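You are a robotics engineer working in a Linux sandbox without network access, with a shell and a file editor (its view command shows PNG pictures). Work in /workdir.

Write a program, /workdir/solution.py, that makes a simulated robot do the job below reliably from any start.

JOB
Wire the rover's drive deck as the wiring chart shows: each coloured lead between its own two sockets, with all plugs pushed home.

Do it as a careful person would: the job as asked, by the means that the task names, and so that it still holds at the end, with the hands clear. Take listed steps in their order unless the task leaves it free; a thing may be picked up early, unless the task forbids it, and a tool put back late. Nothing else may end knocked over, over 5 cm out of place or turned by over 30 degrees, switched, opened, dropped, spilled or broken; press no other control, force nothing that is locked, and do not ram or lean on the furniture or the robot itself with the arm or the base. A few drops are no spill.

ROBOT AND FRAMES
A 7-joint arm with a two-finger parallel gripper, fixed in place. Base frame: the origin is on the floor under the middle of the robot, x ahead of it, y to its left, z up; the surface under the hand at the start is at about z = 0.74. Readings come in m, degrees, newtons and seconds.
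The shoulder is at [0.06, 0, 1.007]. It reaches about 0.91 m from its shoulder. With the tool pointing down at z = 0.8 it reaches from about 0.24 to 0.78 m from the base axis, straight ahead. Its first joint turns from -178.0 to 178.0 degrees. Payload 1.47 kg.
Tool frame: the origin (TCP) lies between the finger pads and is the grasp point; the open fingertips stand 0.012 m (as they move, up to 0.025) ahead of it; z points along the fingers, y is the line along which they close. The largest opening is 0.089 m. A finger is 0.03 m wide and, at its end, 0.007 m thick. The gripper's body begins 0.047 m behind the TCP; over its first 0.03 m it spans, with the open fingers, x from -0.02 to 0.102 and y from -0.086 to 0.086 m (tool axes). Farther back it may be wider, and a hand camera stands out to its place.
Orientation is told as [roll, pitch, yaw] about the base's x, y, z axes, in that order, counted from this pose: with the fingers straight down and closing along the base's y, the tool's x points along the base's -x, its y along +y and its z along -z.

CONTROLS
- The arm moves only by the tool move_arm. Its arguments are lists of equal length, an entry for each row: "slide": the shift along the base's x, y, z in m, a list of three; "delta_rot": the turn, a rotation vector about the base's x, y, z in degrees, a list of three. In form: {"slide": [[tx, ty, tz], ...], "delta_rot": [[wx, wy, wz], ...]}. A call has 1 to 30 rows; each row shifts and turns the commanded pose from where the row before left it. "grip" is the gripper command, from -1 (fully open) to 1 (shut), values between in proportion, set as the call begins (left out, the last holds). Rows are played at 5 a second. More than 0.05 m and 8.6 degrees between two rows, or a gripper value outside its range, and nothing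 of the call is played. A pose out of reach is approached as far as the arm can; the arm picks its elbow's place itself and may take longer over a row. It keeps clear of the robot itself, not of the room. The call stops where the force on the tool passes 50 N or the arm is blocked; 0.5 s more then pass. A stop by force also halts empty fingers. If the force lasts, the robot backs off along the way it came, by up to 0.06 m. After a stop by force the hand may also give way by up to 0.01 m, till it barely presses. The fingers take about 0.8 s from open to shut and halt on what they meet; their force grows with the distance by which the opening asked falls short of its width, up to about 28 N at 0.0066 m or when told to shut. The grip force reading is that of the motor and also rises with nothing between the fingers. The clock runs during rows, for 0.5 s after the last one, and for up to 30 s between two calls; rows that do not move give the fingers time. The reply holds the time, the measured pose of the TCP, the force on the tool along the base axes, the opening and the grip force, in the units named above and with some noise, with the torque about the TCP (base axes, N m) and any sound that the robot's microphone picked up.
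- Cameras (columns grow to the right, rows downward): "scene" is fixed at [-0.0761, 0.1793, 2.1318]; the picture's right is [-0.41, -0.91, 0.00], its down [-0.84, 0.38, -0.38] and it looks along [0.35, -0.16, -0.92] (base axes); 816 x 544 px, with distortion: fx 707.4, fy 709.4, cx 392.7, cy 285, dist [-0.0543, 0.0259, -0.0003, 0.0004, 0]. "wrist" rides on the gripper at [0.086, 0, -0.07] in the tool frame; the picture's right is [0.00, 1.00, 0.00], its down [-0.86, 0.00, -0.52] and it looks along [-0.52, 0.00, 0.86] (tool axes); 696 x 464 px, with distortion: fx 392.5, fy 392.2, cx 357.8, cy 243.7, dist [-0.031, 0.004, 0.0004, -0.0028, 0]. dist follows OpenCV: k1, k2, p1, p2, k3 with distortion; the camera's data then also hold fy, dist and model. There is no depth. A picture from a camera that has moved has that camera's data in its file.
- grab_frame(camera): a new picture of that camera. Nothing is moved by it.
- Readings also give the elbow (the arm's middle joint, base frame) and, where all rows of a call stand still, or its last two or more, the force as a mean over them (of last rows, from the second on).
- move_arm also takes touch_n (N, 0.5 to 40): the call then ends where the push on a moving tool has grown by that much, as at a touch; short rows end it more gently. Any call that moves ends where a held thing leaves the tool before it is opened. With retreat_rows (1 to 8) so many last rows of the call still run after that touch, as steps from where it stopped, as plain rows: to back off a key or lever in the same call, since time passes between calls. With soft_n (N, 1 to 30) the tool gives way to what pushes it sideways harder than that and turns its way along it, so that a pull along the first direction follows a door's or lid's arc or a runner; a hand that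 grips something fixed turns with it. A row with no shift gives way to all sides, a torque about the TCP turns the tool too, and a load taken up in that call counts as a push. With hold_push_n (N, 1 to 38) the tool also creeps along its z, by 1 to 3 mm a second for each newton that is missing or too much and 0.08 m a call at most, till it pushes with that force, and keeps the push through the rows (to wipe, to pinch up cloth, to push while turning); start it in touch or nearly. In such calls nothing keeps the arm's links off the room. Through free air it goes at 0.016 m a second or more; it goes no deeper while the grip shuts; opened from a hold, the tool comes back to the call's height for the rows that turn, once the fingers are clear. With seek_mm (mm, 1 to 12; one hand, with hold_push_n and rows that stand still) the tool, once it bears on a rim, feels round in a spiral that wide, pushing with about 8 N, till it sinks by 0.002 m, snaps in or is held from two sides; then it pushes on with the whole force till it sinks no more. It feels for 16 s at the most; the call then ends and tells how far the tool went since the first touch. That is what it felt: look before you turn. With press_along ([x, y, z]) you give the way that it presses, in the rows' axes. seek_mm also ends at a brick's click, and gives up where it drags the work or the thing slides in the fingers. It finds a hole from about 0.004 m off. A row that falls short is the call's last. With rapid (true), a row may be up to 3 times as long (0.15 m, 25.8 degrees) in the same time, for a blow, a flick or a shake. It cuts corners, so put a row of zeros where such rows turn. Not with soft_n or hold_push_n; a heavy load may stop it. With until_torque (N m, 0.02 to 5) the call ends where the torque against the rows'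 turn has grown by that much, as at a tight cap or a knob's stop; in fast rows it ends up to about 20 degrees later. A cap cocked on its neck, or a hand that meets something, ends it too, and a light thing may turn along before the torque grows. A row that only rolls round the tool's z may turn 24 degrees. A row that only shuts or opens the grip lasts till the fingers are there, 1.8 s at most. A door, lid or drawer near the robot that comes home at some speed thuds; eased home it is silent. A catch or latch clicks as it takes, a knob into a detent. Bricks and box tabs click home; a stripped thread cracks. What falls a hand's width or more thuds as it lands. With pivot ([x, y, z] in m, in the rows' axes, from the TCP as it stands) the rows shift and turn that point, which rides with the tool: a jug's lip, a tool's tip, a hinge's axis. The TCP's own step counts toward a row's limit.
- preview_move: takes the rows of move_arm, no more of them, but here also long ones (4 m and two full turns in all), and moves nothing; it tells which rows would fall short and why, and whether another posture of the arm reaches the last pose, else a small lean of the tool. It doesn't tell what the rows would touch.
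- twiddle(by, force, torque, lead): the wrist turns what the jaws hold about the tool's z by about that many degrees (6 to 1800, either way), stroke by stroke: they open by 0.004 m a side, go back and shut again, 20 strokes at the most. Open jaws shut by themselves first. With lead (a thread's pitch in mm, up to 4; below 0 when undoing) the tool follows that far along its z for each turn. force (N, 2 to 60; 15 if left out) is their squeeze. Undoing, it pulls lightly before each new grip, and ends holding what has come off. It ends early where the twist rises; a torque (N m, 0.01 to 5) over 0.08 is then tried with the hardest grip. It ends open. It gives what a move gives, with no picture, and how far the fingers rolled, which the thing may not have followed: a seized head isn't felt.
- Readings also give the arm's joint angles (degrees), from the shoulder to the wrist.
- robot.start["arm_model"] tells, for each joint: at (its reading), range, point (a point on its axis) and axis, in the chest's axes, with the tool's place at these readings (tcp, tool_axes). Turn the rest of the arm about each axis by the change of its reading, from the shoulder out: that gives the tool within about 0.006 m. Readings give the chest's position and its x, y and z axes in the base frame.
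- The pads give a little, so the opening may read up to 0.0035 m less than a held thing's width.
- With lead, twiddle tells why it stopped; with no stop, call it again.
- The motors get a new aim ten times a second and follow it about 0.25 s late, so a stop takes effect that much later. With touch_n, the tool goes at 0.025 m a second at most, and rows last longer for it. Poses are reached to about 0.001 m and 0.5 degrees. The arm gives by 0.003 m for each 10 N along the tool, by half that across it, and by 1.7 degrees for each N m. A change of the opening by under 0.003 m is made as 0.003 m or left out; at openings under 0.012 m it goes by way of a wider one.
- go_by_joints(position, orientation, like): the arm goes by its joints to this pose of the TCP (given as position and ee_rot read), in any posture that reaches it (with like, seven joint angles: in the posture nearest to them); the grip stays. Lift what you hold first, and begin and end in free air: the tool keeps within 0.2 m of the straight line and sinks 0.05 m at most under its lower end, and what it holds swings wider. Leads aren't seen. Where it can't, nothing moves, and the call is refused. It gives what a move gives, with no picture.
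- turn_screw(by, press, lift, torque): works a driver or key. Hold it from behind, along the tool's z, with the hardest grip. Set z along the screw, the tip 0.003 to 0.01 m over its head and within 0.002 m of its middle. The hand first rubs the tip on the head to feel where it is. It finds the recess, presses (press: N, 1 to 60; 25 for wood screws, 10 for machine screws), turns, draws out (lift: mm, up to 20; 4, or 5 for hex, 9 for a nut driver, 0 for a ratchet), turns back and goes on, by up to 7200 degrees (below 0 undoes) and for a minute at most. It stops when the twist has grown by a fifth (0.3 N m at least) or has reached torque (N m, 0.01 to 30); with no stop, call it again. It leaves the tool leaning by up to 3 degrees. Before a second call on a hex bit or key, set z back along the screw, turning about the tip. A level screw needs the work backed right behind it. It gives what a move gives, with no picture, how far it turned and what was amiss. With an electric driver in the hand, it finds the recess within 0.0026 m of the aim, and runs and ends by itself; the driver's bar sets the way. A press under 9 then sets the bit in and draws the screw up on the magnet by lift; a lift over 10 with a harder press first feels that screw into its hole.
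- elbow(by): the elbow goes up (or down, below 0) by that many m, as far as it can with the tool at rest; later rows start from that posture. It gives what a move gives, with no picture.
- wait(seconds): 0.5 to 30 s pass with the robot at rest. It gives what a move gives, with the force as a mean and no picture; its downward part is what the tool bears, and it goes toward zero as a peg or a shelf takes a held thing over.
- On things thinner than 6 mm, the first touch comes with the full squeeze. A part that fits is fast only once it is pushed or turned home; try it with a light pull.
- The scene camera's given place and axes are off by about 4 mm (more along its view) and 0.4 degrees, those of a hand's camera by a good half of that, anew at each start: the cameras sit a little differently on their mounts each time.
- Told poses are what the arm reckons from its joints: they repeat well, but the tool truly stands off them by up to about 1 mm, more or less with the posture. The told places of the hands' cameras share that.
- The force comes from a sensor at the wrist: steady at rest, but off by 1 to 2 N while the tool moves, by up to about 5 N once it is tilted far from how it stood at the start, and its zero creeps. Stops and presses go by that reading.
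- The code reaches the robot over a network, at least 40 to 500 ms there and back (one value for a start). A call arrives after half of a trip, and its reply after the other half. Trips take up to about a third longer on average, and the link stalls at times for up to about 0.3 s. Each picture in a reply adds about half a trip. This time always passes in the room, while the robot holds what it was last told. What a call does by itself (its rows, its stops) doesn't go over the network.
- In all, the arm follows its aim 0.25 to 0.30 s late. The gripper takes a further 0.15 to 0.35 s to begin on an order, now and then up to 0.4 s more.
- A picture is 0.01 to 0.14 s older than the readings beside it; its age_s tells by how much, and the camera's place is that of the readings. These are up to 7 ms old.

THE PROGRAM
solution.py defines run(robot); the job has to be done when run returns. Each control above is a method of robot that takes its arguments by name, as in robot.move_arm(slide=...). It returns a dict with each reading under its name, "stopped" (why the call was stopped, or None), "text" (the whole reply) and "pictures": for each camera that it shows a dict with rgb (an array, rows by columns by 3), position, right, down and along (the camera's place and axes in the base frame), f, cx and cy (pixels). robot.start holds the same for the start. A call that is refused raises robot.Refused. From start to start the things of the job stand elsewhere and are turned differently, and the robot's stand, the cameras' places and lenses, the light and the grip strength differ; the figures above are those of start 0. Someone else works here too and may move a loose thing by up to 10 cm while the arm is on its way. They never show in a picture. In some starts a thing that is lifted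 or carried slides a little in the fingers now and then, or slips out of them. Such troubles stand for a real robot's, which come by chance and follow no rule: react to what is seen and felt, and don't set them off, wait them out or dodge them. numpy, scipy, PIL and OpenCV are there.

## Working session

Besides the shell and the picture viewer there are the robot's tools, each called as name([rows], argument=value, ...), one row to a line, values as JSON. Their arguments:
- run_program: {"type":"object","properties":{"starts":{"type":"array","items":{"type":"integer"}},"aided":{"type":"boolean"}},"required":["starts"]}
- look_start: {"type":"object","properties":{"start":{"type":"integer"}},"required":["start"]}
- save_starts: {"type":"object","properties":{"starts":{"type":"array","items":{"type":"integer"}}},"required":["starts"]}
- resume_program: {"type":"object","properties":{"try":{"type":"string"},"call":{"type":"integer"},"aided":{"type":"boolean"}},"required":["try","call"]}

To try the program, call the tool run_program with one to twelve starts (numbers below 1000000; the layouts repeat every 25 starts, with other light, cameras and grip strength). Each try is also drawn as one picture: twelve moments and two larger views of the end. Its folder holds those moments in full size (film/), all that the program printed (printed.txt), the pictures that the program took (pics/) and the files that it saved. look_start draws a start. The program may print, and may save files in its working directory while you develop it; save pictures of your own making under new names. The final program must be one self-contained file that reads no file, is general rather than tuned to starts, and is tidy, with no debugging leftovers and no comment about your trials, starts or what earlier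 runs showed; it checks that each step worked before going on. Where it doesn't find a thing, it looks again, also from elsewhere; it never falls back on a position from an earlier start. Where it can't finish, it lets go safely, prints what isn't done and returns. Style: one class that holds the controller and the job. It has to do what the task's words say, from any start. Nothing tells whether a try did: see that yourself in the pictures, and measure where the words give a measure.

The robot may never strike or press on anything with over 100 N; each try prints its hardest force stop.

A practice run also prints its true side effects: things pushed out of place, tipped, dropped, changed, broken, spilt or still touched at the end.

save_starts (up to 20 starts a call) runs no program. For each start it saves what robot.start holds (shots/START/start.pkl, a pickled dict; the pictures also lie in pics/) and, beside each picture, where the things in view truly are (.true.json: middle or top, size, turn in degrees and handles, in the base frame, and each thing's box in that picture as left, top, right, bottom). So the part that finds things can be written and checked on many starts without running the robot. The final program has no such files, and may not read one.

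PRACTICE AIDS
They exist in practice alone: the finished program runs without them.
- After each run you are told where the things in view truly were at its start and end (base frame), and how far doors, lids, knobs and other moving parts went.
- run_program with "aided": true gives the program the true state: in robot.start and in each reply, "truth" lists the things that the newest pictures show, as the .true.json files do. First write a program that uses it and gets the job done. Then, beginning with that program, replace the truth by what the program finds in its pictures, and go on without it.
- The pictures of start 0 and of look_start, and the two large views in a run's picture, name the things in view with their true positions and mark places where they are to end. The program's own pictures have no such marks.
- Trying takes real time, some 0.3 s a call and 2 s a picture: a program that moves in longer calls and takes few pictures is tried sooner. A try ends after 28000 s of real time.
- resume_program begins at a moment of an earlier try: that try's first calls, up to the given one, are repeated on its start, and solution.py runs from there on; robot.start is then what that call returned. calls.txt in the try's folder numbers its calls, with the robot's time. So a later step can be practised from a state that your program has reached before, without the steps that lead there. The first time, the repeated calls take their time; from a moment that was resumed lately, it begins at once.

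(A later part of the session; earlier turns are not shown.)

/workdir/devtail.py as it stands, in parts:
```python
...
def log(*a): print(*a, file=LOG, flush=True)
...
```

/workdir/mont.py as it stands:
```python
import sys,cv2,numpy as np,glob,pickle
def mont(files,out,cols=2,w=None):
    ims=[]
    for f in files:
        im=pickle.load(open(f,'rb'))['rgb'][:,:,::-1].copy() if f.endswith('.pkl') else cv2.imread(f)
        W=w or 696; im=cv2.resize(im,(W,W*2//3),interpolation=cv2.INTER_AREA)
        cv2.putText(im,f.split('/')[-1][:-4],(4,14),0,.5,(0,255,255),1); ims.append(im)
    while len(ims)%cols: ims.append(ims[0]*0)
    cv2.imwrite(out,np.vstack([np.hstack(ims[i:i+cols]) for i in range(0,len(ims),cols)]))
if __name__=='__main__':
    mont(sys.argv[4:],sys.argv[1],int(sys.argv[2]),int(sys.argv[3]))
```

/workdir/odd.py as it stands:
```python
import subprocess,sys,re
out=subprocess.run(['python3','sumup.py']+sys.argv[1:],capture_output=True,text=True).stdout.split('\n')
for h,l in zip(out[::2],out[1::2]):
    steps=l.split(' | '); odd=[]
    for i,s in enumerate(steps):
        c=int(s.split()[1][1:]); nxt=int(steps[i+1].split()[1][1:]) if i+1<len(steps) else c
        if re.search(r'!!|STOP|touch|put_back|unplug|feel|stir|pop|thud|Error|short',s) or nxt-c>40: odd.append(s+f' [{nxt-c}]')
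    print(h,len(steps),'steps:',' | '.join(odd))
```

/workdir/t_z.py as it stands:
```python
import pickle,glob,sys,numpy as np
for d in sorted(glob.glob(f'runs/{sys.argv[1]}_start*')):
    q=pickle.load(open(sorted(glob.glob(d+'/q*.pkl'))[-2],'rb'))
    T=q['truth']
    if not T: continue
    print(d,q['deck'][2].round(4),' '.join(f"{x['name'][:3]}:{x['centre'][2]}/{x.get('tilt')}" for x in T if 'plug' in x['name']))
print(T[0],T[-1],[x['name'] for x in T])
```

run_program(starts=[107,111,92,113,114,115,116,118,119,120,121,122], aided=true)

```text
start 107: the program ran to its end; ended at 1150 s after 580 calls; force stops 0; side effects: none; picture: runs/037_start107/film.png
truly, at the start (base frame, m): red lead middle [0.606, 0.334, 0.744]; red plug middle [0.47, 0.32, 0.748], turned -84.0 degrees; red plug middle [0.742, 0.348, 0.748], turned -84.0 degrees; yellow lead middle [0.657, -0.376, 0.744]; yellow plug middle [0.525, -0.411, 0.748], turned -76.0 degrees; yellow plug middle [0.788, -0.336, 0.748], turned -73.0 degrees; blue lead middle [0.528, 0.37, 0.744]; blue plug middle [0.392, 0.368, 0.748], turned -89.0 degrees; blue plug middle [0.665, 0.372, 0.748], turned -89.0 degrees; white lead middle [0.547, 0.2, 0.744]; white plug middle [0.41, 0.201, 0.748], turned -90.0 degrees; white plug middle [0.683, 0.199, 0.748], turned -90.0 degrees; green lead middle [0.535, -0.273, 0.744]; green plug middle [0.399, -0.255, 0.748], turned -97.0 degrees; green plug middle [0.67, -0.291, 0.748], turned -97.0 degrees; orange lead middle [0.614, 0.225, 0.744]
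truly, at the end (base frame, m): red lead middle [0.557, 0.075, 0.852]; red plug middle [0.555, 0.105, 0.786], turned 178.0 degrees; red plug middle [0.565, 0.014, 0.786], turned 169.0 degrees; yellow lead middle [0.597, -0.02, 0.849]; yellow plug middle [0.633, -0.062, 0.786], turned 27.0 degrees; yellow plug middle [0.565, -0.033, 0.786], turned 178.0 degrees; blue lead middle [0.515, -0.142, 0.847]; blue plug middle [0.457, -0.172, 0.787], turned -35.0 degrees; blue plug middle [0.565, -0.08, 0.786], turned -12.0 degrees; white lead middle [0.597, -0.172, 0.853]; white plug middle [0.565, -0.127, 0.786], turned 151.0 degrees; white plug middle [0.633, -0.173, 0.787], turned 180.0 degrees; green lead middle [0.56, 0.042, 0.846]; green plug middle [0.633, 0.048, 0.786], turned 168.0 degrees; green plug middle [0.525, 0.014, 0.787], turned -88.0 degrees; orange lead middle [0.479, 0.004, 0.856]
16 of 16 plugs are home.
16 {'snap': 17, 'pop': 1}

start 111: the program ran to its end; ended at 885 s after 527 calls; force stops 0; side effects: none; picture: runs/037_start111/film.png
truly, at the start (base frame, m): red lead middle [0.46, 0.33, 0.744]; red plug middle [0.323, 0.327, 0.748], turned -89.0 degrees; red plug middle [0.597, 0.334, 0.748], turned -89.0 degrees; yellow lead middle [0.505, -0.389, 0.744]; yellow plug middle [0.37, -0.413, 0.748], turned -80.0 degrees; yellow plug middle [0.64, -0.366, 0.748], turned -80.0 degrees; blue lead middle [0.417, 0.376, 0.744]; blue plug middle [0.281, 0.364, 0.748], turned -85.0 degrees; blue plug middle [0.553, 0.388, 0.748], turned -85.0 degrees; white lead middle [0.482, 0.219, 0.744]; white plug middle [0.346, 0.203, 0.748], turned -84.0 degrees; white plug middle [0.618, 0.236, 0.748], turned -83.0 degrees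; green lead middle [0.358, -0.26, 0.744]; green plug middle [0.223, -0.243, 0.748], turned -97.0 degrees; green plug middle [0.494, -0.276, 0.748], turned -97.0 degrees; orange lead middle [0.372, 0.19, 0.746]
truly, at the end (base frame, m): red lead middle [0.414, 0.071, 0.856]; red plug middle [0.415, 0.014, 0.786], turned -10.0 degrees; red plug middle [0.405, 0.105, 0.786], turned 1.0 degrees; yellow lead middle [0.442, -0.023, 0.849]; yellow plug middle [0.415, -0.033, 0.786], turned 11.0 degrees; yellow plug middle [0.483, -0.062, 0.787], turned -112.0 degrees; blue lead middle [0.372, -0.14, 0.848]; blue plug middle [0.415, -0.08, 0.786], turned -133.0 degrees; blue plug middle [0.307, -0.172, 0.786], turned 131.0 degrees; white lead middle [0.444, -0.163, 0.859]; white plug middle [0.483, -0.172, 0.786], turned 40.0 degrees; white plug middle [0.415, -0.127, 0.786], turned -35.0 degrees; green lead middle [0.432, 0.045, 0.855]; green plug middle [0.483, 0.048, 0.786], turned 112.0 degrees; green plug middle [0.375, 0.014, 0.786], turned 153.0 degrees; orange lead middle [0.329, 0.008, 0.856]
16 of 16 plugs are home.
16 {'snap': 16, 'pop': 0}

start 92: the program ran to its end; ended at 886 s after 518 calls; force stops 0; side effects: none; picture: runs/037_start92/film.png
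truly, at the start (base frame, m): red lead middle [0.378, 0.402, 0.744]; red plug middle [0.241, 0.393, 0.748], turned -86.0 degrees; red plug middle [0.514, 0.41, 0.748], turned -86.0 degrees; yellow lead middle [0.359, -0.297, 0.744]; yellow plug middle [0.222, -0.312, 0.748], turned -84.0 degrees; yellow plug middle [0.494, -0.283, 0.748], turned -84.0 degrees; blue lead middle [0.404, 0.504, 0.744]; blue plug middle [0.276, 0.551, 0.748], turned -110.0 degrees; blue plug middle [0.533, 0.457, 0.748], turned -110.0 degrees; white lead middle [0.366, 0.254, 0.744]; white plug middle [0.229, 0.248, 0.748], turned -87.0 degrees; white plug middle [0.503, 0.261, 0.748], turned -87.0 degrees; green lead middle [0.473, -0.219, 0.744]; green plug middle [0.341, -0.187, 0.748], turned -104.0 degrees; green plug middle [0.605, -0.254, 0.748], turned -107.0 degrees; orange lead middle [0.482, 0.358, 0.744]
truly, at the end (base frame, m): red lead middle [0.413, 0.169, 0.858]; red plug middle [0.405, 0.205, 0.786], turned -180.0 degrees; red plug middle [0.415, 0.114, 0.786], turned 169.0 degrees; yellow lead middle [0.437, 0.074, 0.849]; yellow plug middle [0.483, 0.038, 0.786], turned 81.0 degrees; yellow plug middle [0.415, 0.067, 0.786], turned -169.0 degrees; blue lead middle [0.364, -0.034, 0.853]; blue plug middle [0.307, -0.072, 0.786], turned -16.0 degrees; blue plug middle [0.415, 0.02, 0.786], turned 4.0 degrees; white lead middle [0.443, -0.068, 0.857]; white plug middle [0.415, -0.027, 0.786], turned 146.0 degrees; white plug middle [0.483, -0.072, 0.786], turned -127.0 degrees; green lead middle [0.429, 0.146, 0.855]; green plug middle [0.375, 0.114, 0.786], turned 4.0 degrees; green plug middle [0.483, 0.148, 0.786], turned -42.0 degrees; orange lead middle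 [0.331, 0.105, 0.857]
16 of 16 plugs are home.
16 {'snap': 16, 'pop': 0}

start 113: the program ran to its end; ended at 1032 s after 537 calls; force stops 0; side effects: none; picture: runs/037_start113/film.png
truly, at the start (base frame, m): red lead middle [0.538, 0.351, 0.744]; red plug middle [0.402, 0.36, 0.748], turned -94.0 degrees; red plug middle [0.675, 0.341, 0.748], turned -94.0 degrees; yellow lead middle [0.584, -0.343, 0.744]; yellow plug middle [0.447, -0.335, 0.748], turned -94.0 degrees; yellow plug middle [0.72, -0.352, 0.748], turned -94.0 degrees; blue lead middle [0.527, 0.413, 0.744]; blue plug middle [0.39, 0.412, 0.748], turned -90.0 degrees; blue plug middle [0.664, 0.413, 0.748], turned -90.0 degrees; white lead middle [0.482, 0.228, 0.744]; white plug middle [0.345, 0.23, 0.748], turned -91.0 degrees; white plug middle [0.619, 0.226, 0.748], turned -91.0 degrees; green lead middle [0.483, -0.21, 0.744]; green plug middle [0.348, -0.187, 0.748], turned -101.0 degrees; green plug middle [0.618, -0.232, 0.748], turned -100.0 degrees; orange lead middle [0.5, 0.282, 0.744]
truly, at the end (base frame, m): red lead middle [0.52, 0.121, 0.853]; red plug middle [0.505, 0.155, 0.786], turned -177.0 degrees; red plug middle [0.515, 0.064, 0.786], turned 173.0 degrees; yellow lead middle [0.542, 0.027, 0.851]; yellow plug middle [0.515, 0.017, 0.786], turned 2.0 degrees; yellow plug middle [0.583, -0.012, 0.786], turned -134.0 degrees; blue lead middle [0.469, -0.094, 0.846]; blue plug middle [0.407, -0.122, 0.786], turned -49.0 degrees; blue plug middle [0.515, -0.03, 0.786], turned -6.0 degrees; white lead middle [0.543, -0.117, 0.857]; white plug middle [0.515, -0.076, 0.787], turned 140.0 degrees; white plug middle [0.583, -0.122, 0.786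], turned -148.0 degrees; green lead middle [0.539, 0.099, 0.849]; green plug middle [0.583, 0.098, 0.787], turned 70.0 degrees; green plug middle [0.475, 0.064, 0.786], turned 144.0 degrees; orange lead middle [0.429, 0.054, 0.856]
16 of 16 plugs are home.
16 {'snap': 16, 'pop': 0}

start 114: the program ran to its end; ended at 880 s after 506 calls; force stops 0; side effects: none; picture: runs/037_start114/film.png
truly, at the start (base frame, m): red lead middle [0.379, 0.349, 0.744]; red plug middle [0.244, 0.366, 0.748], turned -97.0 degrees; red plug middle [0.515, 0.332, 0.748], turned -97.0 degrees; yellow lead middle [0.474, -0.379, 0.744]; yellow plug middle [0.337, -0.387, 0.748], turned -87.0 degrees; yellow plug middle [0.61, -0.373, 0.748], turned -89.0 degrees; blue lead middle [0.356, 0.397, 0.744]; blue plug middle [0.219, 0.401, 0.748], turned -92.0 degrees; blue plug middle [0.492, 0.392, 0.748], turned -92.0 degrees; white lead middle [0.367, 0.246, 0.744]; white plug middle [0.23, 0.25, 0.748], turned -91.0 degrees; white plug middle [0.503, 0.243, 0.748], turned -91.0 degrees; green lead middle [0.429, -0.21, 0.744]; green plug middle [0.565, -0.195, 0.748], turned -84.0 degrees; orange lead middle [0.484, 0.312, 0.744]; orange plug middle [0.348, 0.292, 0.748], turned -82.0 degrees
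truly, at the end (base frame, m): red lead middle [0.414, 0.12, 0.857]; red plug middle [0.415, 0.064, 0.786], turned -3.0 degrees; red plug middle [0.405, 0.155, 0.786], turned 8.0 degrees; yellow lead middle [0.441, 0.028, 0.848]; yellow plug middle [0.483, -0.012, 0.786], turned 44.0 degrees; yellow plug middle [0.415, 0.016, 0.787], turned -175.0 degrees; blue lead middle [0.369, -0.095, 0.842]; blue plug middle [0.415, -0.03, 0.786], turned 178.0 degrees; blue plug middle [0.307, -0.122, 0.787], turned 138.0 degrees; white lead middle [0.439, -0.118, 0.855]; white plug middle [0.415, -0.077, 0.786], turned 136.0 degrees; white plug middle [0.483, -0.122, 0.786], turned -135.0 degrees; green lead middle [0.433, 0.089, 0.857]; green plug middle [0.483, 0.098, 0.786], turned 129.0 degrees; green plug middle [0.375, 0.064, 0.786], turned 146.0 degrees; orange lead middle [0.327, 0.051, 0.854]
16 of 16 plugs are home.
16 {'snap': 16, 'pop': 0}

start 115: the program ran to its end; ended at 914 s after 548 calls; force stops 0; side effects: none; picture: runs/037_start115/film.png
truly, at the start (base frame, m): red lead middle [0.528, 0.316, 0.744]; red plug middle [0.391, 0.316, 0.748], turned -90.0 degrees; red plug middle [0.665, 0.316, 0.748], turned -90.0 degrees; yellow lead middle [0.446, -0.366, 0.745]; yellow plug middle [0.324, -0.428, 0.748], turned -61.0 degrees; yellow plug middle [0.572, -0.312, 0.748], turned -69.0 degrees; blue lead middle [0.373, 0.404, 0.744]; blue plug middle [0.238, 0.424, 0.748], turned -99.0 degrees; blue plug middle [0.508, 0.383, 0.748], turned -99.0 degrees; white lead middle [0.396, 0.206, 0.744]; white plug middle [0.259, 0.204, 0.748], turned -89.0 degrees; white plug middle [0.534, 0.201, 0.748], turned -96.0 degrees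; green lead middle [0.377, -0.221, 0.744]; green plug middle [0.242, -0.238, 0.748], turned -83.0 degrees; green plug middle [0.513, -0.205, 0.748], turned -83.0 degrees; orange lead middle [0.381, 0.274, 0.744]
truly, at the end (base frame, m): red lead middle [0.421, 0.12, 0.854]; red plug middle [0.415, 0.064, 0.786], turned -3.0 degrees; red plug middle [0.405, 0.155, 0.786], turned 10.0 degrees; yellow lead middle [0.443, 0.031, 0.846]; yellow plug middle [0.483, -0.012, 0.786], turned 29.0 degrees; yellow plug middle [0.415, 0.017, 0.787], turned -179.0 degrees; blue lead middle [0.366, -0.094, 0.845]; blue plug middle [0.306, -0.123, 0.787], turned -42.0 degrees; blue plug middle [0.415, -0.03, 0.786], turned -5.0 degrees; white lead middle [0.444, -0.113, 0.859]; white plug middle [0.415, -0.077, 0.786], turned 139.0 degrees; white plug middle [0.483, -0.121, 0.787], turned -148.0 degrees; green lead middle [0.436, 0.085, 0.857]; green plug middle [0.375, 0.064, 0.786], turned -32.0 degrees; green plug middle [0.483, 0.098, 0.786], turned -47.0 degrees; orange lead middle [0.331, 0.053, 0.857]
16 of 16 plugs are home.
16 {'snap': 16, 'pop': 0}

start 116: the program ran to its end; ended at 921 s after 517 calls; force stops 0; side effects: none; picture: runs/037_start116/film.png
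truly, at the start (base frame, m): red lead middle [0.479, 0.304, 0.744]; red plug middle [0.342, 0.301, 0.748], turned -89.0 degrees; red plug middle [0.616, 0.306, 0.748], turned -89.0 degrees; yellow lead middle [0.536, -0.401, 0.744]; yellow plug middle [0.4, -0.409, 0.748], turned -87.0 degrees; yellow plug middle [0.673, -0.395, 0.748], turned -87.0 degrees; blue lead middle [0.453, 0.399, 0.744]; blue plug middle [0.318, 0.42, 0.748], turned -99.0 degrees; blue plug middle [0.588, 0.377, 0.748], turned -99.0 degrees; white lead middle [0.428, 0.161, 0.744]; white plug middle [0.3, 0.121, 0.748], turned -63.0 degrees; white plug middle [0.561, 0.186, 0.748], turned -76.0 degrees; green lead middle [0.451, -0.262, 0.744]; green plug middle [0.314, -0.257, 0.748], turned -92.0 degrees; green plug middle [0.588, -0.267, 0.748], turned -92.0 degrees; orange lead middle [0.502, 0.243, 0.744]
truly, at the end (base frame, m): red lead middle [0.464, 0.069, 0.857]; red plug middle [0.465, 0.014, 0.786], turned -11.0 degrees; red plug middle [0.455, 0.105, 0.786], turned -1.0 degrees; yellow lead middle [0.49, -0.024, 0.851]; yellow plug middle [0.465, -0.033, 0.786], turned 11.0 degrees; yellow plug middle [0.533, -0.062, 0.786], turned -125.0 degrees; blue lead middle [0.424, -0.141, 0.847]; blue plug middle [0.465, -0.08, 0.786], turned -132.0 degrees; blue plug middle [0.357, -0.172, 0.786], turned 134.0 degrees; white lead middle [0.491, -0.169, 0.856]; white plug middle [0.533, -0.172, 0.786], turned 41.0 degrees; white plug middle [0.465, -0.127, 0.786], turned -32.0 degrees; green lead middle [0.484, 0.035, 0.857]; green plug middle [0.533, 0.048, 0.786], turned 141.0 degrees; green plug middle [0.425, 0.014, 0.786], turned 139.0 degrees; orange lead middle [0.383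, 0.019, 0.854]
16 of 16 plugs are home.
16 {'snap': 16, 'pop': 0}

start 118: the program ran to its end; ended at 1004 s after 520 calls; force stops 0; side effects: none; picture: runs/037_start118/film.png
truly, at the start (base frame, m): red lead middle [0.474, 0.216, 0.744]; red plug middle [0.339, 0.194, 0.748], turned -82.0 degrees; red plug middle [0.609, 0.236, 0.748], turned -85.0 degrees; yellow lead middle [0.372, -0.516, 0.744]; yellow plug middle [0.235, -0.512, 0.748], turned -92.0 degrees; yellow plug middle [0.508, -0.522, 0.748], turned -92.0 degrees; blue lead middle [0.389, 0.258, 0.744]; blue plug middle [0.257, 0.291, 0.748], turned -99.0 degrees; blue plug middle [0.519, 0.214, 0.748], turned -110.0 degrees; white lead middle [0.46, 0.091, 0.746]; white plug middle [0.326, 0.06, 0.748], turned -76.0 degrees; white plug middle [0.594, 0.115, 0.748], turned -81.0 degrees; green lead middle [0.403, -0.387, 0.744]; green plug middle [0.267, -0.401, 0.748], turned -84.0 degrees; green plug middle [0.539, -0.373, 0.748], turned -84.0 degrees; orange lead middle [0.405, 0.093, 0.744]
truly, at the end (base frame, m): red lead middle [0.396, -0.03, 0.855]; red plug middle [0.415, -0.087, 0.787], turned 33.0 degrees; red plug middle [0.405, 0.005, 0.786], turned 1.0 degrees; yellow lead middle [0.438, -0.126, 0.85]; yellow plug middle [0.483, -0.162, 0.786], turned 70.0 degrees; yellow plug middle [0.415, -0.134, 0.787], turned -169.0 degrees; blue lead middle [0.371, -0.243, 0.847]; blue plug middle [0.415, -0.18, 0.786], turned -147.0 degrees; blue plug middle [0.307, -0.272, 0.786], turned 134.0 degrees; white lead middle [0.448, -0.266, 0.858]; white plug middle [0.483, -0.272, 0.786], turned 45.0 degrees; white plug middle [0.415, -0.227, 0.786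], turned -4.0 degrees; green lead middle [0.433, -0.055, 0.855]; green plug middle [0.375, -0.086, 0.786], turned -29.0 degrees; green plug middle [0.484, -0.052, 0.787], turned -67.0 degrees; orange lead middle [0.325, -0.102, 0.853]
16 of 16 plugs are home.
16 {'snap': 16, 'pop': 0}

start 119: the program ran to its end; ended at 1022 s after 492 calls; force stops 1, the hardest at 63 N; side effects: none; picture: runs/037_start119/film.png
truly, at the start (base frame, m): red lead middle [0.549, 0.349, 0.744]; red plug middle [0.413, 0.354, 0.748], turned -92.0 degrees; red plug middle [0.686, 0.344, 0.748], turned -92.0 degrees; yellow lead middle [0.569, -0.385, 0.744]; yellow plug middle [0.438, -0.348, 0.748], turned -106.0 degrees; yellow plug middle [0.701, -0.422, 0.748], turned -106.0 degrees; blue lead middle [0.551, 0.422, 0.744]; blue plug middle [0.417, 0.397, 0.748], turned -79.0 degrees; blue plug middle [0.685, 0.447, 0.748], turned -79.0 degrees; white lead middle [0.515, 0.256, 0.744]; white plug middle [0.651, 0.255, 0.748], turned -91.0 degrees; green lead middle [0.461, -0.209, 0.744]; green plug middle [0.326, -0.191, 0.748], turned -98.0 degrees; green plug middle [0.597, -0.227, 0.748], turned -98.0 degrees; orange lead middle [0.481, 0.301, 0.744]; orange plug middle [0.617, 0.31, 0.748], turned -86.0 degrees
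truly, at the end (base frame, m): red lead middle [0.509, 0.125, 0.853]; red plug middle [0.505, 0.155, 0.786], turned -177.0 degrees; red plug middle [0.515, 0.064, 0.786], turned 174.0 degrees; yellow lead middle [0.541, 0.029, 0.848]; yellow plug middle [0.583, -0.012, 0.786], turned 45.0 degrees; yellow plug middle [0.515, 0.017, 0.786], turned -178.0 degrees; blue lead middle [0.468, -0.094, 0.846]; blue plug middle [0.407, -0.122, 0.786], turned -48.0 degrees; blue plug middle [0.515, -0.03, 0.786], turned -4.0 degrees; white lead middle [0.541, -0.117, 0.856]; white plug middle [0.515, -0.077, 0.786], turned 139.0 degrees; white plug middle [0.583, -0.122, 0.786], turned -147.0 degrees; green lead middle [0.535, 0.102, 0.849]; green plug middle [0.583, 0.098, 0.786], turned 55.0 degrees; green plug middle [0.475, 0.064, 0.787], turned 145.0 degrees; orange lead middle [0.421, 0.048, 0.847]
16 of 16 plugs are home.
16 {'snap': 16, 'pop': 0}

start 120: the program ran to its end; ended at 1036 s after 542 calls; force stops 0; side effects: none; picture: runs/037_start120/film.png
truly, at the start (base frame, m): red lead middle [0.548, 0.341, 0.744]; red plug middle [0.412, 0.35, 0.748], turned -94.0 degrees; red plug middle [0.685, 0.332, 0.748], turned -94.0 degrees; yellow lead middle [0.553, -0.231, 0.744]; yellow plug middle [0.417, -0.214, 0.748], turned -97.0 degrees; yellow plug middle [0.688, -0.249, 0.748], turned -97.0 degrees; blue lead middle [0.586, 0.386, 0.744]; blue plug middle [0.449, 0.388, 0.748], turned -91.0 degrees; blue plug middle [0.723, 0.384, 0.748], turned -91.0 degrees; white lead middle [0.462, 0.21, 0.744]; white plug middle [0.331, 0.177, 0.748], turned -69.0 degrees; white plug middle [0.596, 0.234, 0.748], turned -77.0 degrees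; green lead middle [0.459, -0.221, 0.744]; green plug middle [0.322, -0.224, 0.748], turned -89.0 degrees; green plug middle [0.595, -0.217, 0.748], turned -89.0 degrees; orange lead middle [0.471, 0.286, 0.744]
truly, at the end (base frame, m): red lead middle [0.515, 0.12, 0.857]; red plug middle [0.505, 0.156, 0.787], turned -162.0 degrees; red plug middle [0.515, 0.064, 0.786], turned 174.0 degrees; yellow lead middle [0.542, 0.028, 0.849]; yellow plug middle [0.583, -0.012, 0.786], turned 44.0 degrees; yellow plug middle [0.515, 0.017, 0.786], turned -177.0 degrees; blue lead middle [0.483, -0.099, 0.823]; blue plug middle [0.407, -0.122, 0.786], turned -49.0 degrees; blue plug middle [0.515, -0.03, 0.786], turned 11.0 degrees; white lead middle [0.544, -0.116, 0.858]; white plug middle [0.583, -0.123, 0.787], turned 20.0 degrees; white plug middle [0.515, -0.077, 0.787], turned -37.0 degrees; green lead middle [0.534, 0.095, 0.855]; green plug middle [0.475, 0.064, 0.786], turned -36.0 degrees; green plug middle [0.583, 0.098, 0.786], turned -125.0 degrees; orange lead middle [0.452, 0.072, 0.855]
16 of 16 plugs are home.
16 {'snap': 16, 'pop': 0}

start 121: the program ran to its end; ended at 829 s after 483 calls; force stops 0; side effects: none; picture: runs/037_start121/film.png
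truly, at the start (base frame, m): red lead middle [0.453, 0.285, 0.744]; red plug middle [0.316, 0.287, 0.748], turned -91.0 degrees; red plug middle [0.59, 0.282, 0.748], turned -91.0 degrees; yellow lead middle [0.561, -0.374, 0.744]; yellow plug middle [0.431, -0.417, 0.748], turned -72.0 degrees; yellow plug middle [0.69, -0.331, 0.748], turned -72.0 degrees; blue lead middle [0.429, 0.378, 0.744]; blue plug middle [0.294, 0.4, 0.748], turned -100.0 degrees; blue plug middle [0.564, 0.355, 0.748], turned -100.0 degrees; white lead middle [0.425, 0.167, 0.744]; white plug middle [0.288, 0.174, 0.748], turned -93.0 degrees; white plug middle [0.561, 0.161, 0.748], turned -93.0 degrees; green lead middle [0.55, -0.286, 0.744]; green plug middle [0.414, -0.294, 0.748], turned -86.0 degrees; green plug middle [0.687, -0.277, 0.748], turned -86.0 degrees; orange lead middle [0.468, 0.203, 0.744]
truly, at the end (base frame, m): red lead middle [0.463, 0.068, 0.858]; red plug middle [0.455, 0.105, 0.786], turned 179.0 degrees; red plug middle [0.465, 0.014, 0.787], turned 168.0 degrees; yellow lead middle [0.489, -0.024, 0.848]; yellow plug middle [0.533, -0.062, 0.786], turned 66.0 degrees; yellow plug middle [0.465, -0.033, 0.786], turned -169.0 degrees; blue lead middle [0.421, -0.148, 0.841]; blue plug middle [0.357, -0.172, 0.786], turned -134.0 degrees; blue plug middle [0.465, -0.08, 0.786], turned 2.0 degrees; white lead middle [0.493, -0.168, 0.856]; white plug middle [0.465, -0.127, 0.786], turned 146.0 degrees; white plug middle [0.533, -0.172, 0.786], turned -139.0 degrees; green lead middle [0.485, 0.043, 0.855]; green plug middle [0.425, 0.014, 0.786], turned -42.0 degrees; green plug middle [0.533, 0.048, 0.786], turned -69.0 degrees; orange lead middle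 [0.381, 0.003, 0.857]
16 of 16 plugs are home.
16 {'snap': 16, 'pop': 0}

start 122: the program ran to its end; ended at 1076 s after 546 calls; force stops 0; side effects: none; picture: runs/037_start122/film.png
truly, at the start (base frame, m): red lead middle [0.579, 0.324, 0.744]; red plug middle [0.442, 0.321, 0.748], turned -90.0 degrees; red plug middle [0.715, 0.322, 0.748], turned -93.0 degrees; yellow lead middle [0.478, -0.343, 0.744]; yellow plug middle [0.341, -0.342, 0.748], turned -91.0 degrees; yellow plug middle [0.615, -0.344, 0.748], turned -91.0 degrees; blue lead middle [0.536, 0.429, 0.744]; blue plug middle [0.4, 0.442, 0.748], turned -95.0 degrees; blue plug middle [0.672, 0.416, 0.748], turned -95.0 degrees; white lead middle [0.499, 0.237, 0.744]; white plug middle [0.362, 0.23, 0.748], turned -87.0 degrees; white plug middle [0.635, 0.245, 0.748], turned -87.0 degrees; green lead middle [0.536, -0.205, 0.744]; green plug middle [0.4, -0.205, 0.748], turned -90.0 degrees; green plug middle [0.673, -0.205, 0.748], turned -90.0 degrees; orange lead middle [0.464, 0.329, 0.744]
truly, at the end (base frame, m): red lead middle [0.529, 0.108, 0.852]; red plug middle [0.505, 0.155, 0.786], turned -177.0 degrees; red plug middle [0.515, 0.064, 0.786], turned 129.0 degrees; yellow lead middle [0.54, 0.02, 0.849]; yellow plug middle [0.583, -0.012, 0.786], turned 135.0 degrees; yellow plug middle [0.515, 0.017, 0.786], turned -175.0 degrees; blue lead middle [0.477, -0.092, 0.843]; blue plug middle [0.407, -0.122, 0.786], turned -48.0 degrees; blue plug middle [0.515, -0.03, 0.786], turned 56.0 degrees; white lead middle [0.56, -0.117, 0.851]; white plug middle [0.515, -0.077, 0.786], turned -176.0 degrees; white plug middle [0.583, -0.122, 0.786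], turned -163.0 degrees; green lead middle [0.528, 0.097, 0.855]; green plug middle [0.583, 0.098, 0.786], turned 145.0 degrees; green plug middle [0.475, 0.064, 0.786], turned -171.0 degrees; orange lead middle [0.439, 0.05, 0.802]
16 of 16 plugs are home.
16 {'snap': 16, 'pop': 0}
```

```bash
cd /workdir && python3 odd.py 037 | cut -c1-1200; python3 t_z.py 037 | head -12 | cut -c1-200; grep -n "stopped" runs/037_start119/log.txt | grep -v "sank and bears" | cut -c1-330
```

```text
== 037_start107 t 1149 20 steps: gre c389 !!take:fingers did not close on the plug(c403,p61) [14] | gre c403 !!take:fingers did not close on the plug(c418,p64) [15] | gre c418 !!take:fingers did not close on the plug(c433,p67) [15] | gre c433 unplug pop(c439) >5 rock_home snap(c449) [22]
== 037_start111 t 885 16 steps: pur c262 >RM snap [57]
== 037_start113 t 1032 18 steps: pur c228 !!take:e was no room to take the plug(c246,p40) [18] | gre c388 touch(c412) !!take:fingers did not close on the plug(c415,p65) [27]
== 037_start114 t 880 16 steps: 
== 037_start115 t 914 17 steps: whi c86 >4 sw24 rock_home snap(c112) [41] | gre c389 touch(c426) !!take:fingers did not close on the plug(c429,p65) [40]
== 037_start116 t 921 16 steps: 
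== 037_start118 t 1003 17 steps: pur c243 !!take:e was no room to take the plug(c261,p42) [18]
== 037_start119 t 1021 16 steps: 
== 037_start120 t 1036 18 steps: blu c339 >RF snap [48] | whi c418 touch(c429) !!take:fingers did not close on the plug(c432,p66) [14] | whi c432 touch(c444) !!take:fingers did not close on the plug(c447,p69) [15]
== 037_start121 t 829 16 steps: gre c106 thud(c123) >5 snap [28]
== 037_start122 t 1075 17 steps: pur c254 !!take:e was no room to take the plug(c272,p40) [18]
== 037_start92 t 886 17 steps: whi c390 touch(c427) !!take:fingers did not close on the plug(c430,p70) [40]
runs/037_start107 0.7728 red:0.786/1 red:0.786/0 yel:0.786/1 yel:0.786/1 blu:0.787/2 blu:0.786/1 whi:0.786/0 whi:0.787/3 gre:0.786/1 gre:0.787/2
runs/037_start111 0.7725 red:0.786/0 red:0.786/1 yel:0.786/0 yel:0.787/2 blu:0.786/0 blu:0.786/0 whi:0.786/0 whi:0.786/0 gre:0.786/1 gre:0.786/1
runs/037_start113 0.7716 red:0.786/0 red:0.786/0 yel:0.786/1 yel:0.786/1 blu:0.786/1 blu:0.786/0 whi:0.787/2 whi:0.786/1 gre:0.787/0 gre:0.786/1
runs/037_start114 0.774 red:0.786/1 red:0.786/1 yel:0.786/0 yel:0.787/2 blu:0.786/1 blu:0.787/2 whi:0.786/1 whi:0.786/1 gre:0.786/1 gre:0.786/0
runs/037_start115 0.7734 red:0.786/1 red:0.786/0 yel:0.786/1 yel:0.787/2 blu:0.787/3 blu:0.786/1 whi:0.786/1 whi:0.787/2 gre:0.786/0 gre:0.786/0
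runs/037_start116 0.7725 red:0.786/0 red:0.786/1 yel:0.786/0 yel:0.786/1 blu:0.786/0 blu:0.786/0 whi:0.786/0 whi:0.786/0 gre:0.786/1 gre:0.786/0
runs/037_start118 0.7725 red:0.787/2 red:0.786/0 yel:0.786/0 yel:0.787/2 blu:0.786/0 blu:0.786/0 whi:0.786/0 whi:0.786/0 gre:0.786/1 gre:0.787/3
runs/037_start119 0.7723 red:0.786/1 red:0.786/0 yel:0.786/0 yel:0.786/0 blu:0.786/1 blu:0.786/1 whi:0.786/0 whi:0.786/0 gre:0.786/1 gre:0.787/2
runs/037_start120 0.7721 red:0.787/2 red:0.786/1 yel:0.786/0 yel:0.786/0 blu:0.786/0 blu:0.786/1 whi:0.787/2 whi:0.787/1 gre:0.786/0 gre:0.786/1
runs/037_start121 0.7719 red:0.786/0 red:0.787/1 yel:0.786/1 yel:0.786/0 blu:0.786/0 blu:0.786/1 whi:0.786/0 whi:0.786/1 gre:0.786/0 gre:0.786/0
runs/037_start122 0.7718 red:0.786/0 red:0.786/0 yel:0.786/1 yel:0.786/0 blu:0.786/0 blu:0.786/1 whi:0.786/1 whi:0.786/1 gre:0.786/0 gre:0.786/1
runs/037_start92 0.7727 red:0.786/0 red:0.786/0 yel:0.786/1 yel:0.786/0 blu:0.786/1 blu:0.786/0 whi:0.786/0 whi:0.786/1 gre:0.786/1 gre:0.786/0
331:  286 t595 mo3 hold=28 seek=6 soft=1 [0.3943 -0.0251 0.8012] [-134.7 -35.3] F [-1.7, 1.0, 3.2] M [0.04, 0.09, 0.05] 0.0161 27.8 J  the tool went since the first touch: [-0.003, -0.0028, -0.0117] heard: snap stopped in row 3: the force on the tool passed its limit at 63 N (the readings are from after the stop); the commanded 
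```

```bash
cd /workdir && sed -n 318,345p runs/037_start119/log.txt | cut -c1-300; echo ------; grep -n -B14 -A8 "thud" runs/037_start121/log.txt | cut -c1-260
```

```text
   pic 44 
   refit True [0.3841 -0.2288 0.7505 235.4 16.5 -0.2690] 0.6s
  277 t569 mo3 grip=0.4151 [0.3931 -0.2163 0.8024] [-124.9 43.5] F [0.5, -0.2, 0.1] M [0.03, 0.04, 0.0] 0.026 0.1 J  
  278 t571 mo3 touc=8 [0.3912 -0.2182 0.7734] [-124.3 43.5] F [0.4, 0.0, 0.2] M [0.02, 0.03, 0.01] 0.026 0.0 J  
  279 t573 mo1 grip=1.0000 [0.3912 -0.2180 0.7736] [-124.3 43.2] F [0.6, -0.1, 0.2] M [0.01, 0.05, -0.01] 0.0161 28.4 J  
  280 t574 mo2  [0.3922 -0.2177 0.8138] [-124.9 43.9] F [0.2, -0.1, -0.2] M [-0.01, 0.03, 0.01] 0.0161 27.8 J  
bring_second [RM 7] call 280
  282 t578 mo13  [0.3944 -0.0223 0.8613] [-136.9 -26.1] F [0.3, -0.1, -0.4] M [0.03, 0.02, 0.03] 0.0161 28.0 J [12, -27, -26, 166, 23, 25, 104] 
plug_in [RM] call 282
   pic 45 believed [-5.9  0.  26.5] a30 off-vertical 4
set_in [[0.4067 -0.0119 0.7726] -136.9 -26.1] call 283
  284 t580 mo2  [0.3957 -0.0228 0.8345] [-136.8 -26.1] F [0.1, -0.2, -0.5] M [0.05, 0.0, 0.03] 0.0161 27.7 J  
  285 t582 mo2 touc=6 [0.3958 -0.0223 0.8205] [-136.9 -25.8] F [0.4, 0.0, -0.2] M [0.02, 0.05, 0.03] 0.0161 27.8 J  
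  286 t595 mo3 hold=28 seek=6 soft=1 [0.3943 -0.0251 0.8012] [-134.7 -35.3] F [-1.7, 1.0, 3.2] M [0.04, 0.09, 0.05] 0.0161 27.8 J  the tool went since the first touch: [-0.003, -0.0028, -0.0117] heard: snap stopped in row 3: the force on the tool passed its limit at 63 N (the readings are from after
 set_in -> True
push_fully [[0.4067 -0.0119 0.7726]] call 286
  287 t596 mo4 hold=2 soft=1 [0.3938 -0.0247 0.8016] [-135.0 -35.3] F [13.2, 1.8, -16.4] M [-0.12, -0.17, -0.08] 0.0161 28.0 J  
  288 t599 mo1 grip=0.5028 [0.3939 -0.0248 0.8017] [-135.0 -35.3] F [0.5, 0.3, -0.4] M [-0.01, 0.02, 0.03] 0.0221 0.0 J  
  289 t600 mo2  [0.3913 -0.0252 0.8082] [-135.1 -35.3] F [0.6, 0.1, -0.7] M [0.05, 0.03, 0.05] 0.0221 0.1 J  
  290 t602 mo1 grip=1.0000 [0.3917 -0.0257 0.8084] [-135.1 -35.3] F [1.5, -1.4, -0.4] M [0.0, -0.04, 0.01] 0.0164 28.6 J  
  291 t604 mo7 hold=32 soft=1 [0.3929 -0.0270 0.8058] [-134.1 -38.7] F [-1.3, 0.4, 32.2] M [0.39, -0.38, 0.05] 0.0161 27.8 J  
  292 t607 mo7 hold=32 soft=1 [0.3922 -0.0273 0.8041] [-134.2 -42.0] F [0.4, -1.5, 30.1] M [0.36, -0.29, 0.01] 0.0161 27.5 J  
  293 t609 mo7 hold=32 soft=1 [0.3918 -0.0276 0.8022] [-134.4 -45.3] F [2.0, 0.8, 30.9] M [0.33, -0.37, -0.04] 0.0161 28.3 J  
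  294 t611 mo4 hold=2 soft=1 [0.3916 -0.0275 0.8022] [-134.8 -45.4] F [-5.5, -3.5, 11.3] M [0.1, 0.1, 0.08] 0.0161 28.0 J  
  295 t613 mo1 grip=0.4151 [0.3915 -0.0274 0.8022] [-134.8 -45.3] F [0.8, 0.1, -0.3] M [0.03, 0.05, 0.06] 0.026 0.0 J  
  296 t615 mo3  [0.3924 -0.0259 0.8352] [-134.9 -45.3] F [0.7, 0.2, -0.5] M [0.02, 0.03, 0.06] 0.026 0.1 J  
disentangle [] call 296
  297 t621 mo9 touc=4 [0.3434 -0.0762 0.9332] [-135.1 10.0] F [0.7, 0.0, -0.3] M [0.0, 0.11, 0.01] 0.026 0.1 J  
------
125-   pic 23 
126- find_plugs -> [[[0.6868 -0.2789 0.7495 4.0 -10.3 5.8] [0.4158 -0.2948 0.7474 184.2 0.0014 -0.0048]] shot]
127-  112 t191 mo17 grip=0.4151 [0.4428 -0.4120 0.9059] [-175.9 42.0] F [0.0, -0.1, -0.2] M [0.01, 0.02, 0.0] 0.026 0.1 J [-22, 54, -27, 55, -9, 104, 132] 
128-   pic 24 
129-   refit True [0.4152 -0.2950 0.7474 184.3 -0.0045 -0.0067] 0.3s err [ 2.2 -0.9 -0.6] yaw 1 true dip 0
130-  115 t194 mo5 grip=0.4151 [0.4595 -0.2913 0.8309] [-175.4 60.2] F [0.5, -0.2, -0.2] M [0.01, 0.06, -0.02] 0.026 0.0 J  
131-   pic 25 
132-   refit True [0.4146 -0.2949 0.7474 184.3 -0.0207 0.0018] 0.5s err [ 1.6 -0.8 -0.6] yaw 1 true dip 0
133-  118 t196 mo3 grip=0.4151 [0.4445 -0.2932 0.7939] [-175.5 59.8] F [0.3, -0.1, -0.1] M [-0.01, 0.03, -0.01] 0.026 0.1 J  
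134-  119 t198 mo3 touc=8 [0.4337 -0.2931 0.7655] [-175.9 60.1] F [0.3, -0.4, 0.6] M [0.01, 0.03, 0.01] 0.026 0.1 J  
135-  120 t199 mo1 grip=1.0000 [0.4338 -0.2930 0.7656] [-175.9 60.1] F [0.6, -0.1, 0.5] M [0.01, 0.05, -0.01] 0.016 28.0 J  
136-  121 t200 mo2  [0.4336 -0.2937 0.8062] [-175.4 59.9] F [0.5, -0.1, -0.3] M [0.0, 0.03, -0.01] 0.016 27.4 J  
137-bring_first [5] call 121
138- lay_ways -> [103.9 99.9 107.9 95.9]
139:  123 t207 mo30  [0.3915 0.1518 0.9430] [-76.6 45.0] F [-0.1, -0.1, 0.1] M [0.03, 0.0, 0.01] 0.016 27.7 J [28, -1, 19, 128, -36, 84, 138] heard: thud
140-  124 t211 mo17  [0.4157 0.0025 0.8604] [-133.1 -25.8] F [-0.6, 0.3, 0.1] M [-0.07, -0.05, -0.02] 0.016 27.6 J [18, -22, -26, 162, 28, 25, 102] 
141-plug_in [5] call 124
142-   pic 26 believed [-5.7  0.  26.6] a30 off-vertical 4 | true [-5.9  0.2 26.6] off-vertical 5 at [0.427, 0.015, 0.839]
143-set_in [[0.4262 0.0133 0.7722] -133.1 -25.8] call 125
144-  126 t213 mo2  [0.4159 0.0024 0.8345] [-133.0 -26.3] F [-0.6, 0.4, -0.1] M [-0.07, -0.07, -0.04] 0.016 28.0 J  
145-  127 t214 mo2 touc=6 [0.4156 0.0021 0.8195] [-133.0 -25.8] F [-0.4, 0.3, 0.1] M [-0.06, -0.05, -0.02] 0.016 28.0 J  
146-  128 t220 mo3 hold=28 seek=6 soft=1 [0.4136 0.0002 0.8053] [-131.7 -32.3] F [-1.6, 0.3, 2.2] M [-0.04, -0.09, -0.08] 0.016 28.2 J  the tool went since the first touch: [-0.0026, -0.0021, -0.0103] heard: snap stopped in row 3: it sank and bears again, or i
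147- set_in -> True
```

```bash
cd /workdir && grep -n "call 389" -A62 runs/037_start107/log.txt | cut -c1-230 | head -90
```

```text
464:wire_end [green] call 389
465:take [green] call 389
466-  390 t768 go0  [0.5869 0.2195 1.1698] [89.7 18.0] F [0.1, -0.5, 0.2] M [0.06, 0.03, 0.0] 0.0259 0.1 J [-1, 20, 23, 62, 9, 93, -68] 
467-   pic 59 
468- find_plugs -> [[[0.6130 0.2140 0.7484 76.1 -0.0114 -0.0032]] shot]
469-  393 t771 mo9 grip=0.4151 [0.7252 0.1706 0.9084] [76.2 41.9] F [0.5, -0.1, -0.2] M [0.02, 0.07, 0.06] 0.0259 0.1 J  
470-   pic 60 
471-   refit True [0.6129 0.2142 0.7525 74.1 20.6 0.5585] 0.3s err [1.6 0.3 0.8] yaw 1 true dip 21
472-  396 t774 mo5 grip=0.4151 [0.6098 0.2012 0.8466] [74.2 39.4] F [1.0, -0.6, 0.1] M [0.05, 0.09, 0.08] 0.0259 0.1 J  
473-   pic 61 
474-   refit True [0.6130 0.2141 0.7532 74.6 20.4 3.4] 0.4s err [1.7 0.2 1.6] yaw 2 true dip 21
475-  399 t777 mo3 grip=0.4151 [0.6098 0.2024 0.8062] [74.8 40.0] F [0.5, -0.1, -0.1] M [0.0, 0.08, 0.05] 0.0259 0.0 J  
476-  400 t779 mo3 touc=8 [0.6104 0.2028 0.7800] [74.2 39.5] F [-0.3, -1.7, 4.2] M [-0.05, 0.02, 0.0] 0.0259 0.2 J  
477-rake [{pose:[[0.6100 0.2033 0.7768] 74.6 39.6] angle:30 askew:0 plug:[0.6130 0.2141 0.7532 74.6 20.4 3.4] width:0.0166 back:[-0.0074 -0.0269 0.9996] before:[[0.6095 0.2014 0.8468] 74.6 39.6] off:0.0107 way:[[[0.6095 0.2014 0.8
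478-  401 t783 mo10 hold=6 grip=-1.0000 [0.6104 0.2034 0.7598] [74.6 39.5] F [0.0, -0.8, 5.6] M [0.02, 0.31, 0.09] 0.089 0.2 J  
479-  402 t788 mo4 touc=15 [0.6089 0.2016 0.8433] [74.5 39.5] F [0.3, -0.3, -0.1] M [0.03, 0.06, 0.03] 0.089 0.1 J  
480-  403 t790 mo1 grip=0.4151 [0.6090 0.2017 0.8434] [74.5 39.5] F [0.3, -0.3, 0.1] M [0.01, 0.06, 0.03] 0.0259 0.1 J  
481-take !! the fingers did not close on the plug
482-wire_end !! the fingers did not close on the plug
483-wire_end [green] call 403
484-take [green] call 403
485-  404 t792 mo6  [0.6084 0.2012 1.0125] [74.5 29.9] F [0.2, 0.1, -0.5] M [-0.01, 0.03, 0.01] 0.0259 0.0 J  
486-  405 t793 go0  [0.5861 0.2194 1.1701] [90.1 18.0] F [0.3, 0.0, 0.2] M [-0.02, 0.08, 0.02] 0.0259 0.1 J [0, 20, 22, 62, 10, 93, -69] 
487-   pic 62 
488- find_plugs -> [[[0.6129 0.2145 0.7483 76.2 -0.0109 -0.0033]] shot]
489-  408 t797 mo9 grip=0.4151 [0.7262 0.1724 0.9091] [75.9 40.0] F [0.4, -0.3, -0.2] M [0.05, 0.06, 0.05] 0.0259 0.0 J  
490-   pic 63 
491-   refit True [0.6127 0.2144 0.7523 74.5 21.0 0.4364] 0.3s err [ 1.4 -0.5  0.7] yaw 1 true dip 21
492-  411 t800 mo5 grip=0.4151 [0.6180 0.2313 0.8445] [74.6 18.8] F [0.0, -0.2, 0.1] M [0.03, 0.02, 0.0] 0.0259 0.0 J  
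493-   pic 64 
494-   refit True [0.6123 0.2144 0.7520 74.6 20.6 2.9] 0.4s err [ 1.  -0.5  0.3] yaw 2 true dip 21
495-  414 t803 mo3 grip=0.4151 [0.6131 0.2185 0.8036] [74.5 19.5] F [0.0, -0.1, 0.2] M [-0.01, 0.04, -0.01] 0.0259 0.0 J  
496-  415 t805 mo3 touc=8 [0.6126 0.2097 0.7813] [74.6 19.7] F [0.0, 0.2, 5.2] M [0.03, -0.01, 0.01] 0.0259 0.1 J  
497-rake [{pose:[[0.6109 0.2094 0.7768] 74.6 19.4] angle:50 askew:0 plug:[0.6123 0.2144 0.7520 74.6 20.6 2.9] width:0.0165 back:[0.0849 0.3076 0.9477] before:[[0.6169 0.2309 0.8431] 74.6 19.4] off:0.0149 way:[[[0.6169 0.2309 0.843
498-  416 t809 mo10 hold=6 grip=-1.0000 [0.6117 0.2096 0.7573] [74.6 19.5] F [-2.6, -1.4, 7.3] M [-0.05, 0.16, -0.03] 0.0893 0.9 J  
499-  417 t814 mo4 touc=15 [0.6163 0.2313 0.8392] [74.7 19.5] F [0.0, -0.3, 0.3] M [0.02, 0.01, -0.02] 0.089 0.1 J  
500-  418 t816 mo1 grip=0.4151 [0.6162 0.2312 0.8389] [74.6 19.5] F [0.0, -0.4, 0.2] M [0.04, 0.03, -0.01] 0.0259 0.0 J  
501-take !! the fingers did not close on the plug
502-wire_end !! the fingers did not close on the plug
503-wire_end [green] call 418
504-take [green] call 418
505-  419 t818 mo6  [0.6158 0.2310 1.0131] [74.6 19.5] F [0.2, -0.2, 0.4] M [0.01, 0.05, 0.0] 0.0259 0.0 J  
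506-  420 t819 go0  [0.5863 0.2195 1.1701] [89.8 18.0] F [0.1, -0.3, 0.5] M [0.01, 0.03, -0.01] 0.0259 0.0 J [0, 19, 22, 63, 10, 92, -69] 
507-   pic 65 
508- find_plugs -> [[[0.6135 0.2146 0.7484 75.6 -0.0127 -0.0018]] shot]
509-  423 t823 mo8 grip=0.4151 [0.4945 0.2317 0.9098] [75.9 27.8] F [0.2, -0.2, 0.4] M [-0.01, 0.05, 0.02] 0.0259 0.0 J  
510-   pic 66 
511-   refit True [0.6130 0.2138 0.7511 74.0 20.6 -2.5] 0.3s err [ 1.7 -1.1 -0.5] yaw 1 true dip 21
512-  426 t826 mo5 grip=0.4151 [0.6217 0.2442 0.8356] [74.0 7.4] F [0.0, 0.0, 0.0] M [0.0, 0.0, -0.01] 0.0259 0.1 J  
513-   pic 67 
514-   refit True [0.6125 0.2134 0.7518 73.8 21.5 -2.1] 0.3s err [ 1.2 -1.5  0.2] yaw 1 true dip 21
515-  429 t828 mo3 grip=0.4151 [0.6156 0.2250 0.8020] [73.8 6.5] F [-0.2, -0.2, 0.1] M [0.02, -0.02, -0.01] 0.0259 0.1 J  
516-  430 t831 mo3 touc=8 [0.6133 0.2106 0.7813] [73.9 6.8] F [-0.2, -0.2, 5.6] M [0.02, -0.06, 0.0] 0.0259 0.5 J  
517-rake [{pose:[[0.6115 0.2099 0.7765] 73.8 6.5] angle:62 askew:0 plug:[0.6125 0.2134 0.7518 73.8 21.5 -2.1] width:0.0164 back:[0.1455 0.5021 0.8525] before:[[0.6217 0.2451 0.8362] 73.8 6.5] off:0.0229 way:[[[0.6217 0.2451 0.8362
518-  431 t834 mo10 hold=6 grip=-1.0000 [0.6128 0.2105 0.7545] [74.0 6.8] F [-3.9, -1.9, 8.6] M [-0.06, 0.17, -0.01] 0.0893 1.5 J  
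519-  432 t839 mo4 touc=15 [0.6202 0.2449 0.8320] [73.9 6.3] F [-0.1, -0.1, 0.2] M [0.03, -0.01, -0.01] 0.0883 0.1 J  
520-  433 t841 mo1 grip=0.4151 [0.6202 0.2447 0.8321] [73.7 6.3] F [0.0, -0.2, 0.2] M [0.04, 0.01, 0.0] 0.0256 0.0 J  
521-take !! the fingers did not close on the plug
522-wire_end !! the fingers did not close on the plug
523-wire_end [green] call 433
524-unplug [5] call 433
525-  435 t848 mo30 grip=0.3251 [0.5219 0.0082 0.9318] [-131.2 -11.8] F [-0.3, -0.1, 0.2] M [0.01, -0.03, -0.02] 0.0301 0.0 J [9, -4, -12, 130, 11, 47, 122] 
526-  436 t850 mo3 grip=0.3251 [0.5220 0.0079 0.8460] [-131.1 -11.8] F [-0.2, 0.0, 0.0] M [0.0, -0.02, -0.01] 0.0294 0.1 J  
527-  437 t852 mo2 touc=12 [0.5215 0.0079 0.8077] [-131.1 -11.8] F [-0.1, -0.1, 0.3] M [0.0, -0.01, -0.01] 0.0294 0.0 J  
```

```bash
cd /workdir && cat > t_push.py <<'EOF'
import glob,re,sys,collections,numpy as np
rows=[]
for f in sorted(glob.glob(f'runs/{sys.argv[1]}_start*/log.txt')):
    L=open(f).read().split('\n')
    def pose(l):
        m=re.search(r'\[(\S+) (\S+) (\S+)\] \[(\S+) (\S+)\] F \[(.*?)\]',l); return (float(m[3]),float(m[5]),[float(x) for x in m[6].split(',')]) if m else None
    for i,l in enumerate(L):
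        if l.startswith('push_fully'):
            prev=next(pose(x) for x in L[i::-1] if pose(x)); seq=''; last=prev; F=None
            for x in L[i+1:i+16]:
                if 'hold=32' in x: p=pose(x); seq+=f'P{(last[0]-p[0])*1000:.1f} '; last=p
                elif 'grip=1.0' in x: seq+='R '; last=pose(x)
                elif 'hold=2 ' in x: F=pose(x)[2]
                elif 'grip=0.4151' in x: break
            rows.append((f[5:-8],seq,round(last[1]-prev[1],1),last[1],F))
print(collections.Counter(re.sub(r'[-\d. ]','',r[1]) for r in rows))
for r in sorted(rows,key=lambda r:r[2])[:22]: print(r)
print(np.percentile([r[2] for r in rows],[5,25,50,75]))
EOF
python3 t_push.py 037; python3 mont.py v/a.png 3 520 runs/037_start107/q059.png runs/037_start107/q060.png runs/037_start107/q061.png runs/037_start107/q063.png runs/037_start107/q066.png runs/037_start107/q067.png
```

```text
Counter({'P': 73, 'PP': 49, 'RPPP': 34, 'PRPP': 15, 'PRPRP': 9, 'RP': 9, 'PRP': 2, 'RPPRP': 1, 'RPRPP': 1})
('037_start119', 'R P2.6 P1.7 P1.9 ', -10.0, -45.3, [-5.5, -3.5, 11.3])
('037_start115', 'R P1.6 P1.5 P1.5 ', -9.9, -44.0, [-2.1, -3.3, 7.5])
('037_start115', 'R P1.5 P1.5 P1.9 ', -9.7, -42.6, [-0.3, -3.5, 5.7])
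('037_start116', 'R P1.7 P1.7 P1.4 ', -9.7, -44.0, [-0.2, 2.1, 3.8])
('037_start115', 'R P1.4 P1.8 P1.9 ', -9.6, -44.2, [-0.3, 2.8, 5.3])
('037_start114', 'R P1.6 P1.8 R P1.5 ', -9.4, -43.0, [1.2, -2.0, 5.0])
('037_start118', 'R P1.2 P1.7 P1.5 ', -9.2, -42.4, [1.7, 0.0, 6.2])
('037_start111', 'R P1.3 P1.6 P1.7 ', -9.1, -44.6, [1.0, -1.5, 3.8])
('037_start114', 'R P1.3 P1.7 P1.7 ', -9.1, -43.2, [1.0, 1.1, 5.6])
('037_start115', 'R P1.3 P1.6 P1.5 ', -8.9, -41.8, [0.0, 1.7, 6.3])
('037_start113', 'R P1.6 P1.4 P1.5 ', -8.8, -42.9, [0.3, -1.1, 6.0])
('037_start118', 'R P1.2 P1.5 P1.8 ', -8.8, -42.1, [3.2, -0.6, 2.9])
('037_start107', 'R P1.3 P1.6 P1.8 ', -8.7, -40.6, [1.0, 1.4, 7.3])
('037_start107', 'R P1.0 P1.9 P1.6 ', -8.6, -42.6, [2.0, -2.5, 4.7])
('037_start111', 'R P1.8 P1.4 P1.8 ', -8.6, -41.7, [-0.9, 2.3, 2.3])
('037_start120', 'R P1.4 P1.7 P1.3 ', -8.6, -39.2, [-1.8, -1.6, 7.2])
('037_start118', 'R P1.2 P1.5 P1.8 ', -8.5, -40.7, [3.5, -1.2, 2.3])
('037_start107', 'R P1.3 P1.8 P1.6 ', -8.4, -46.1, [2.8, 1.2, 3.3])
('037_start120', 'R P1.1 P1.6 P1.5 ', -8.3, -42.4, [1.5, 2.0, 5.7])
('037_start111', 'R P1.0 P1.4 P1.7 ', -8.2, -41.0, [1.0, 0.9, 5.5])
('037_start119', 'R P1.3 P1.5 P1.8 ', -8.1, -46.0, [1.3, 2.1, 4.8])
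('037_start107', 'R P1.3 P1.6 P1.2 ', -8.0, -40.5, [1.7, -2.9, 5.2])
[-8.84 -6.1  -2.3  -1.6 ]
```

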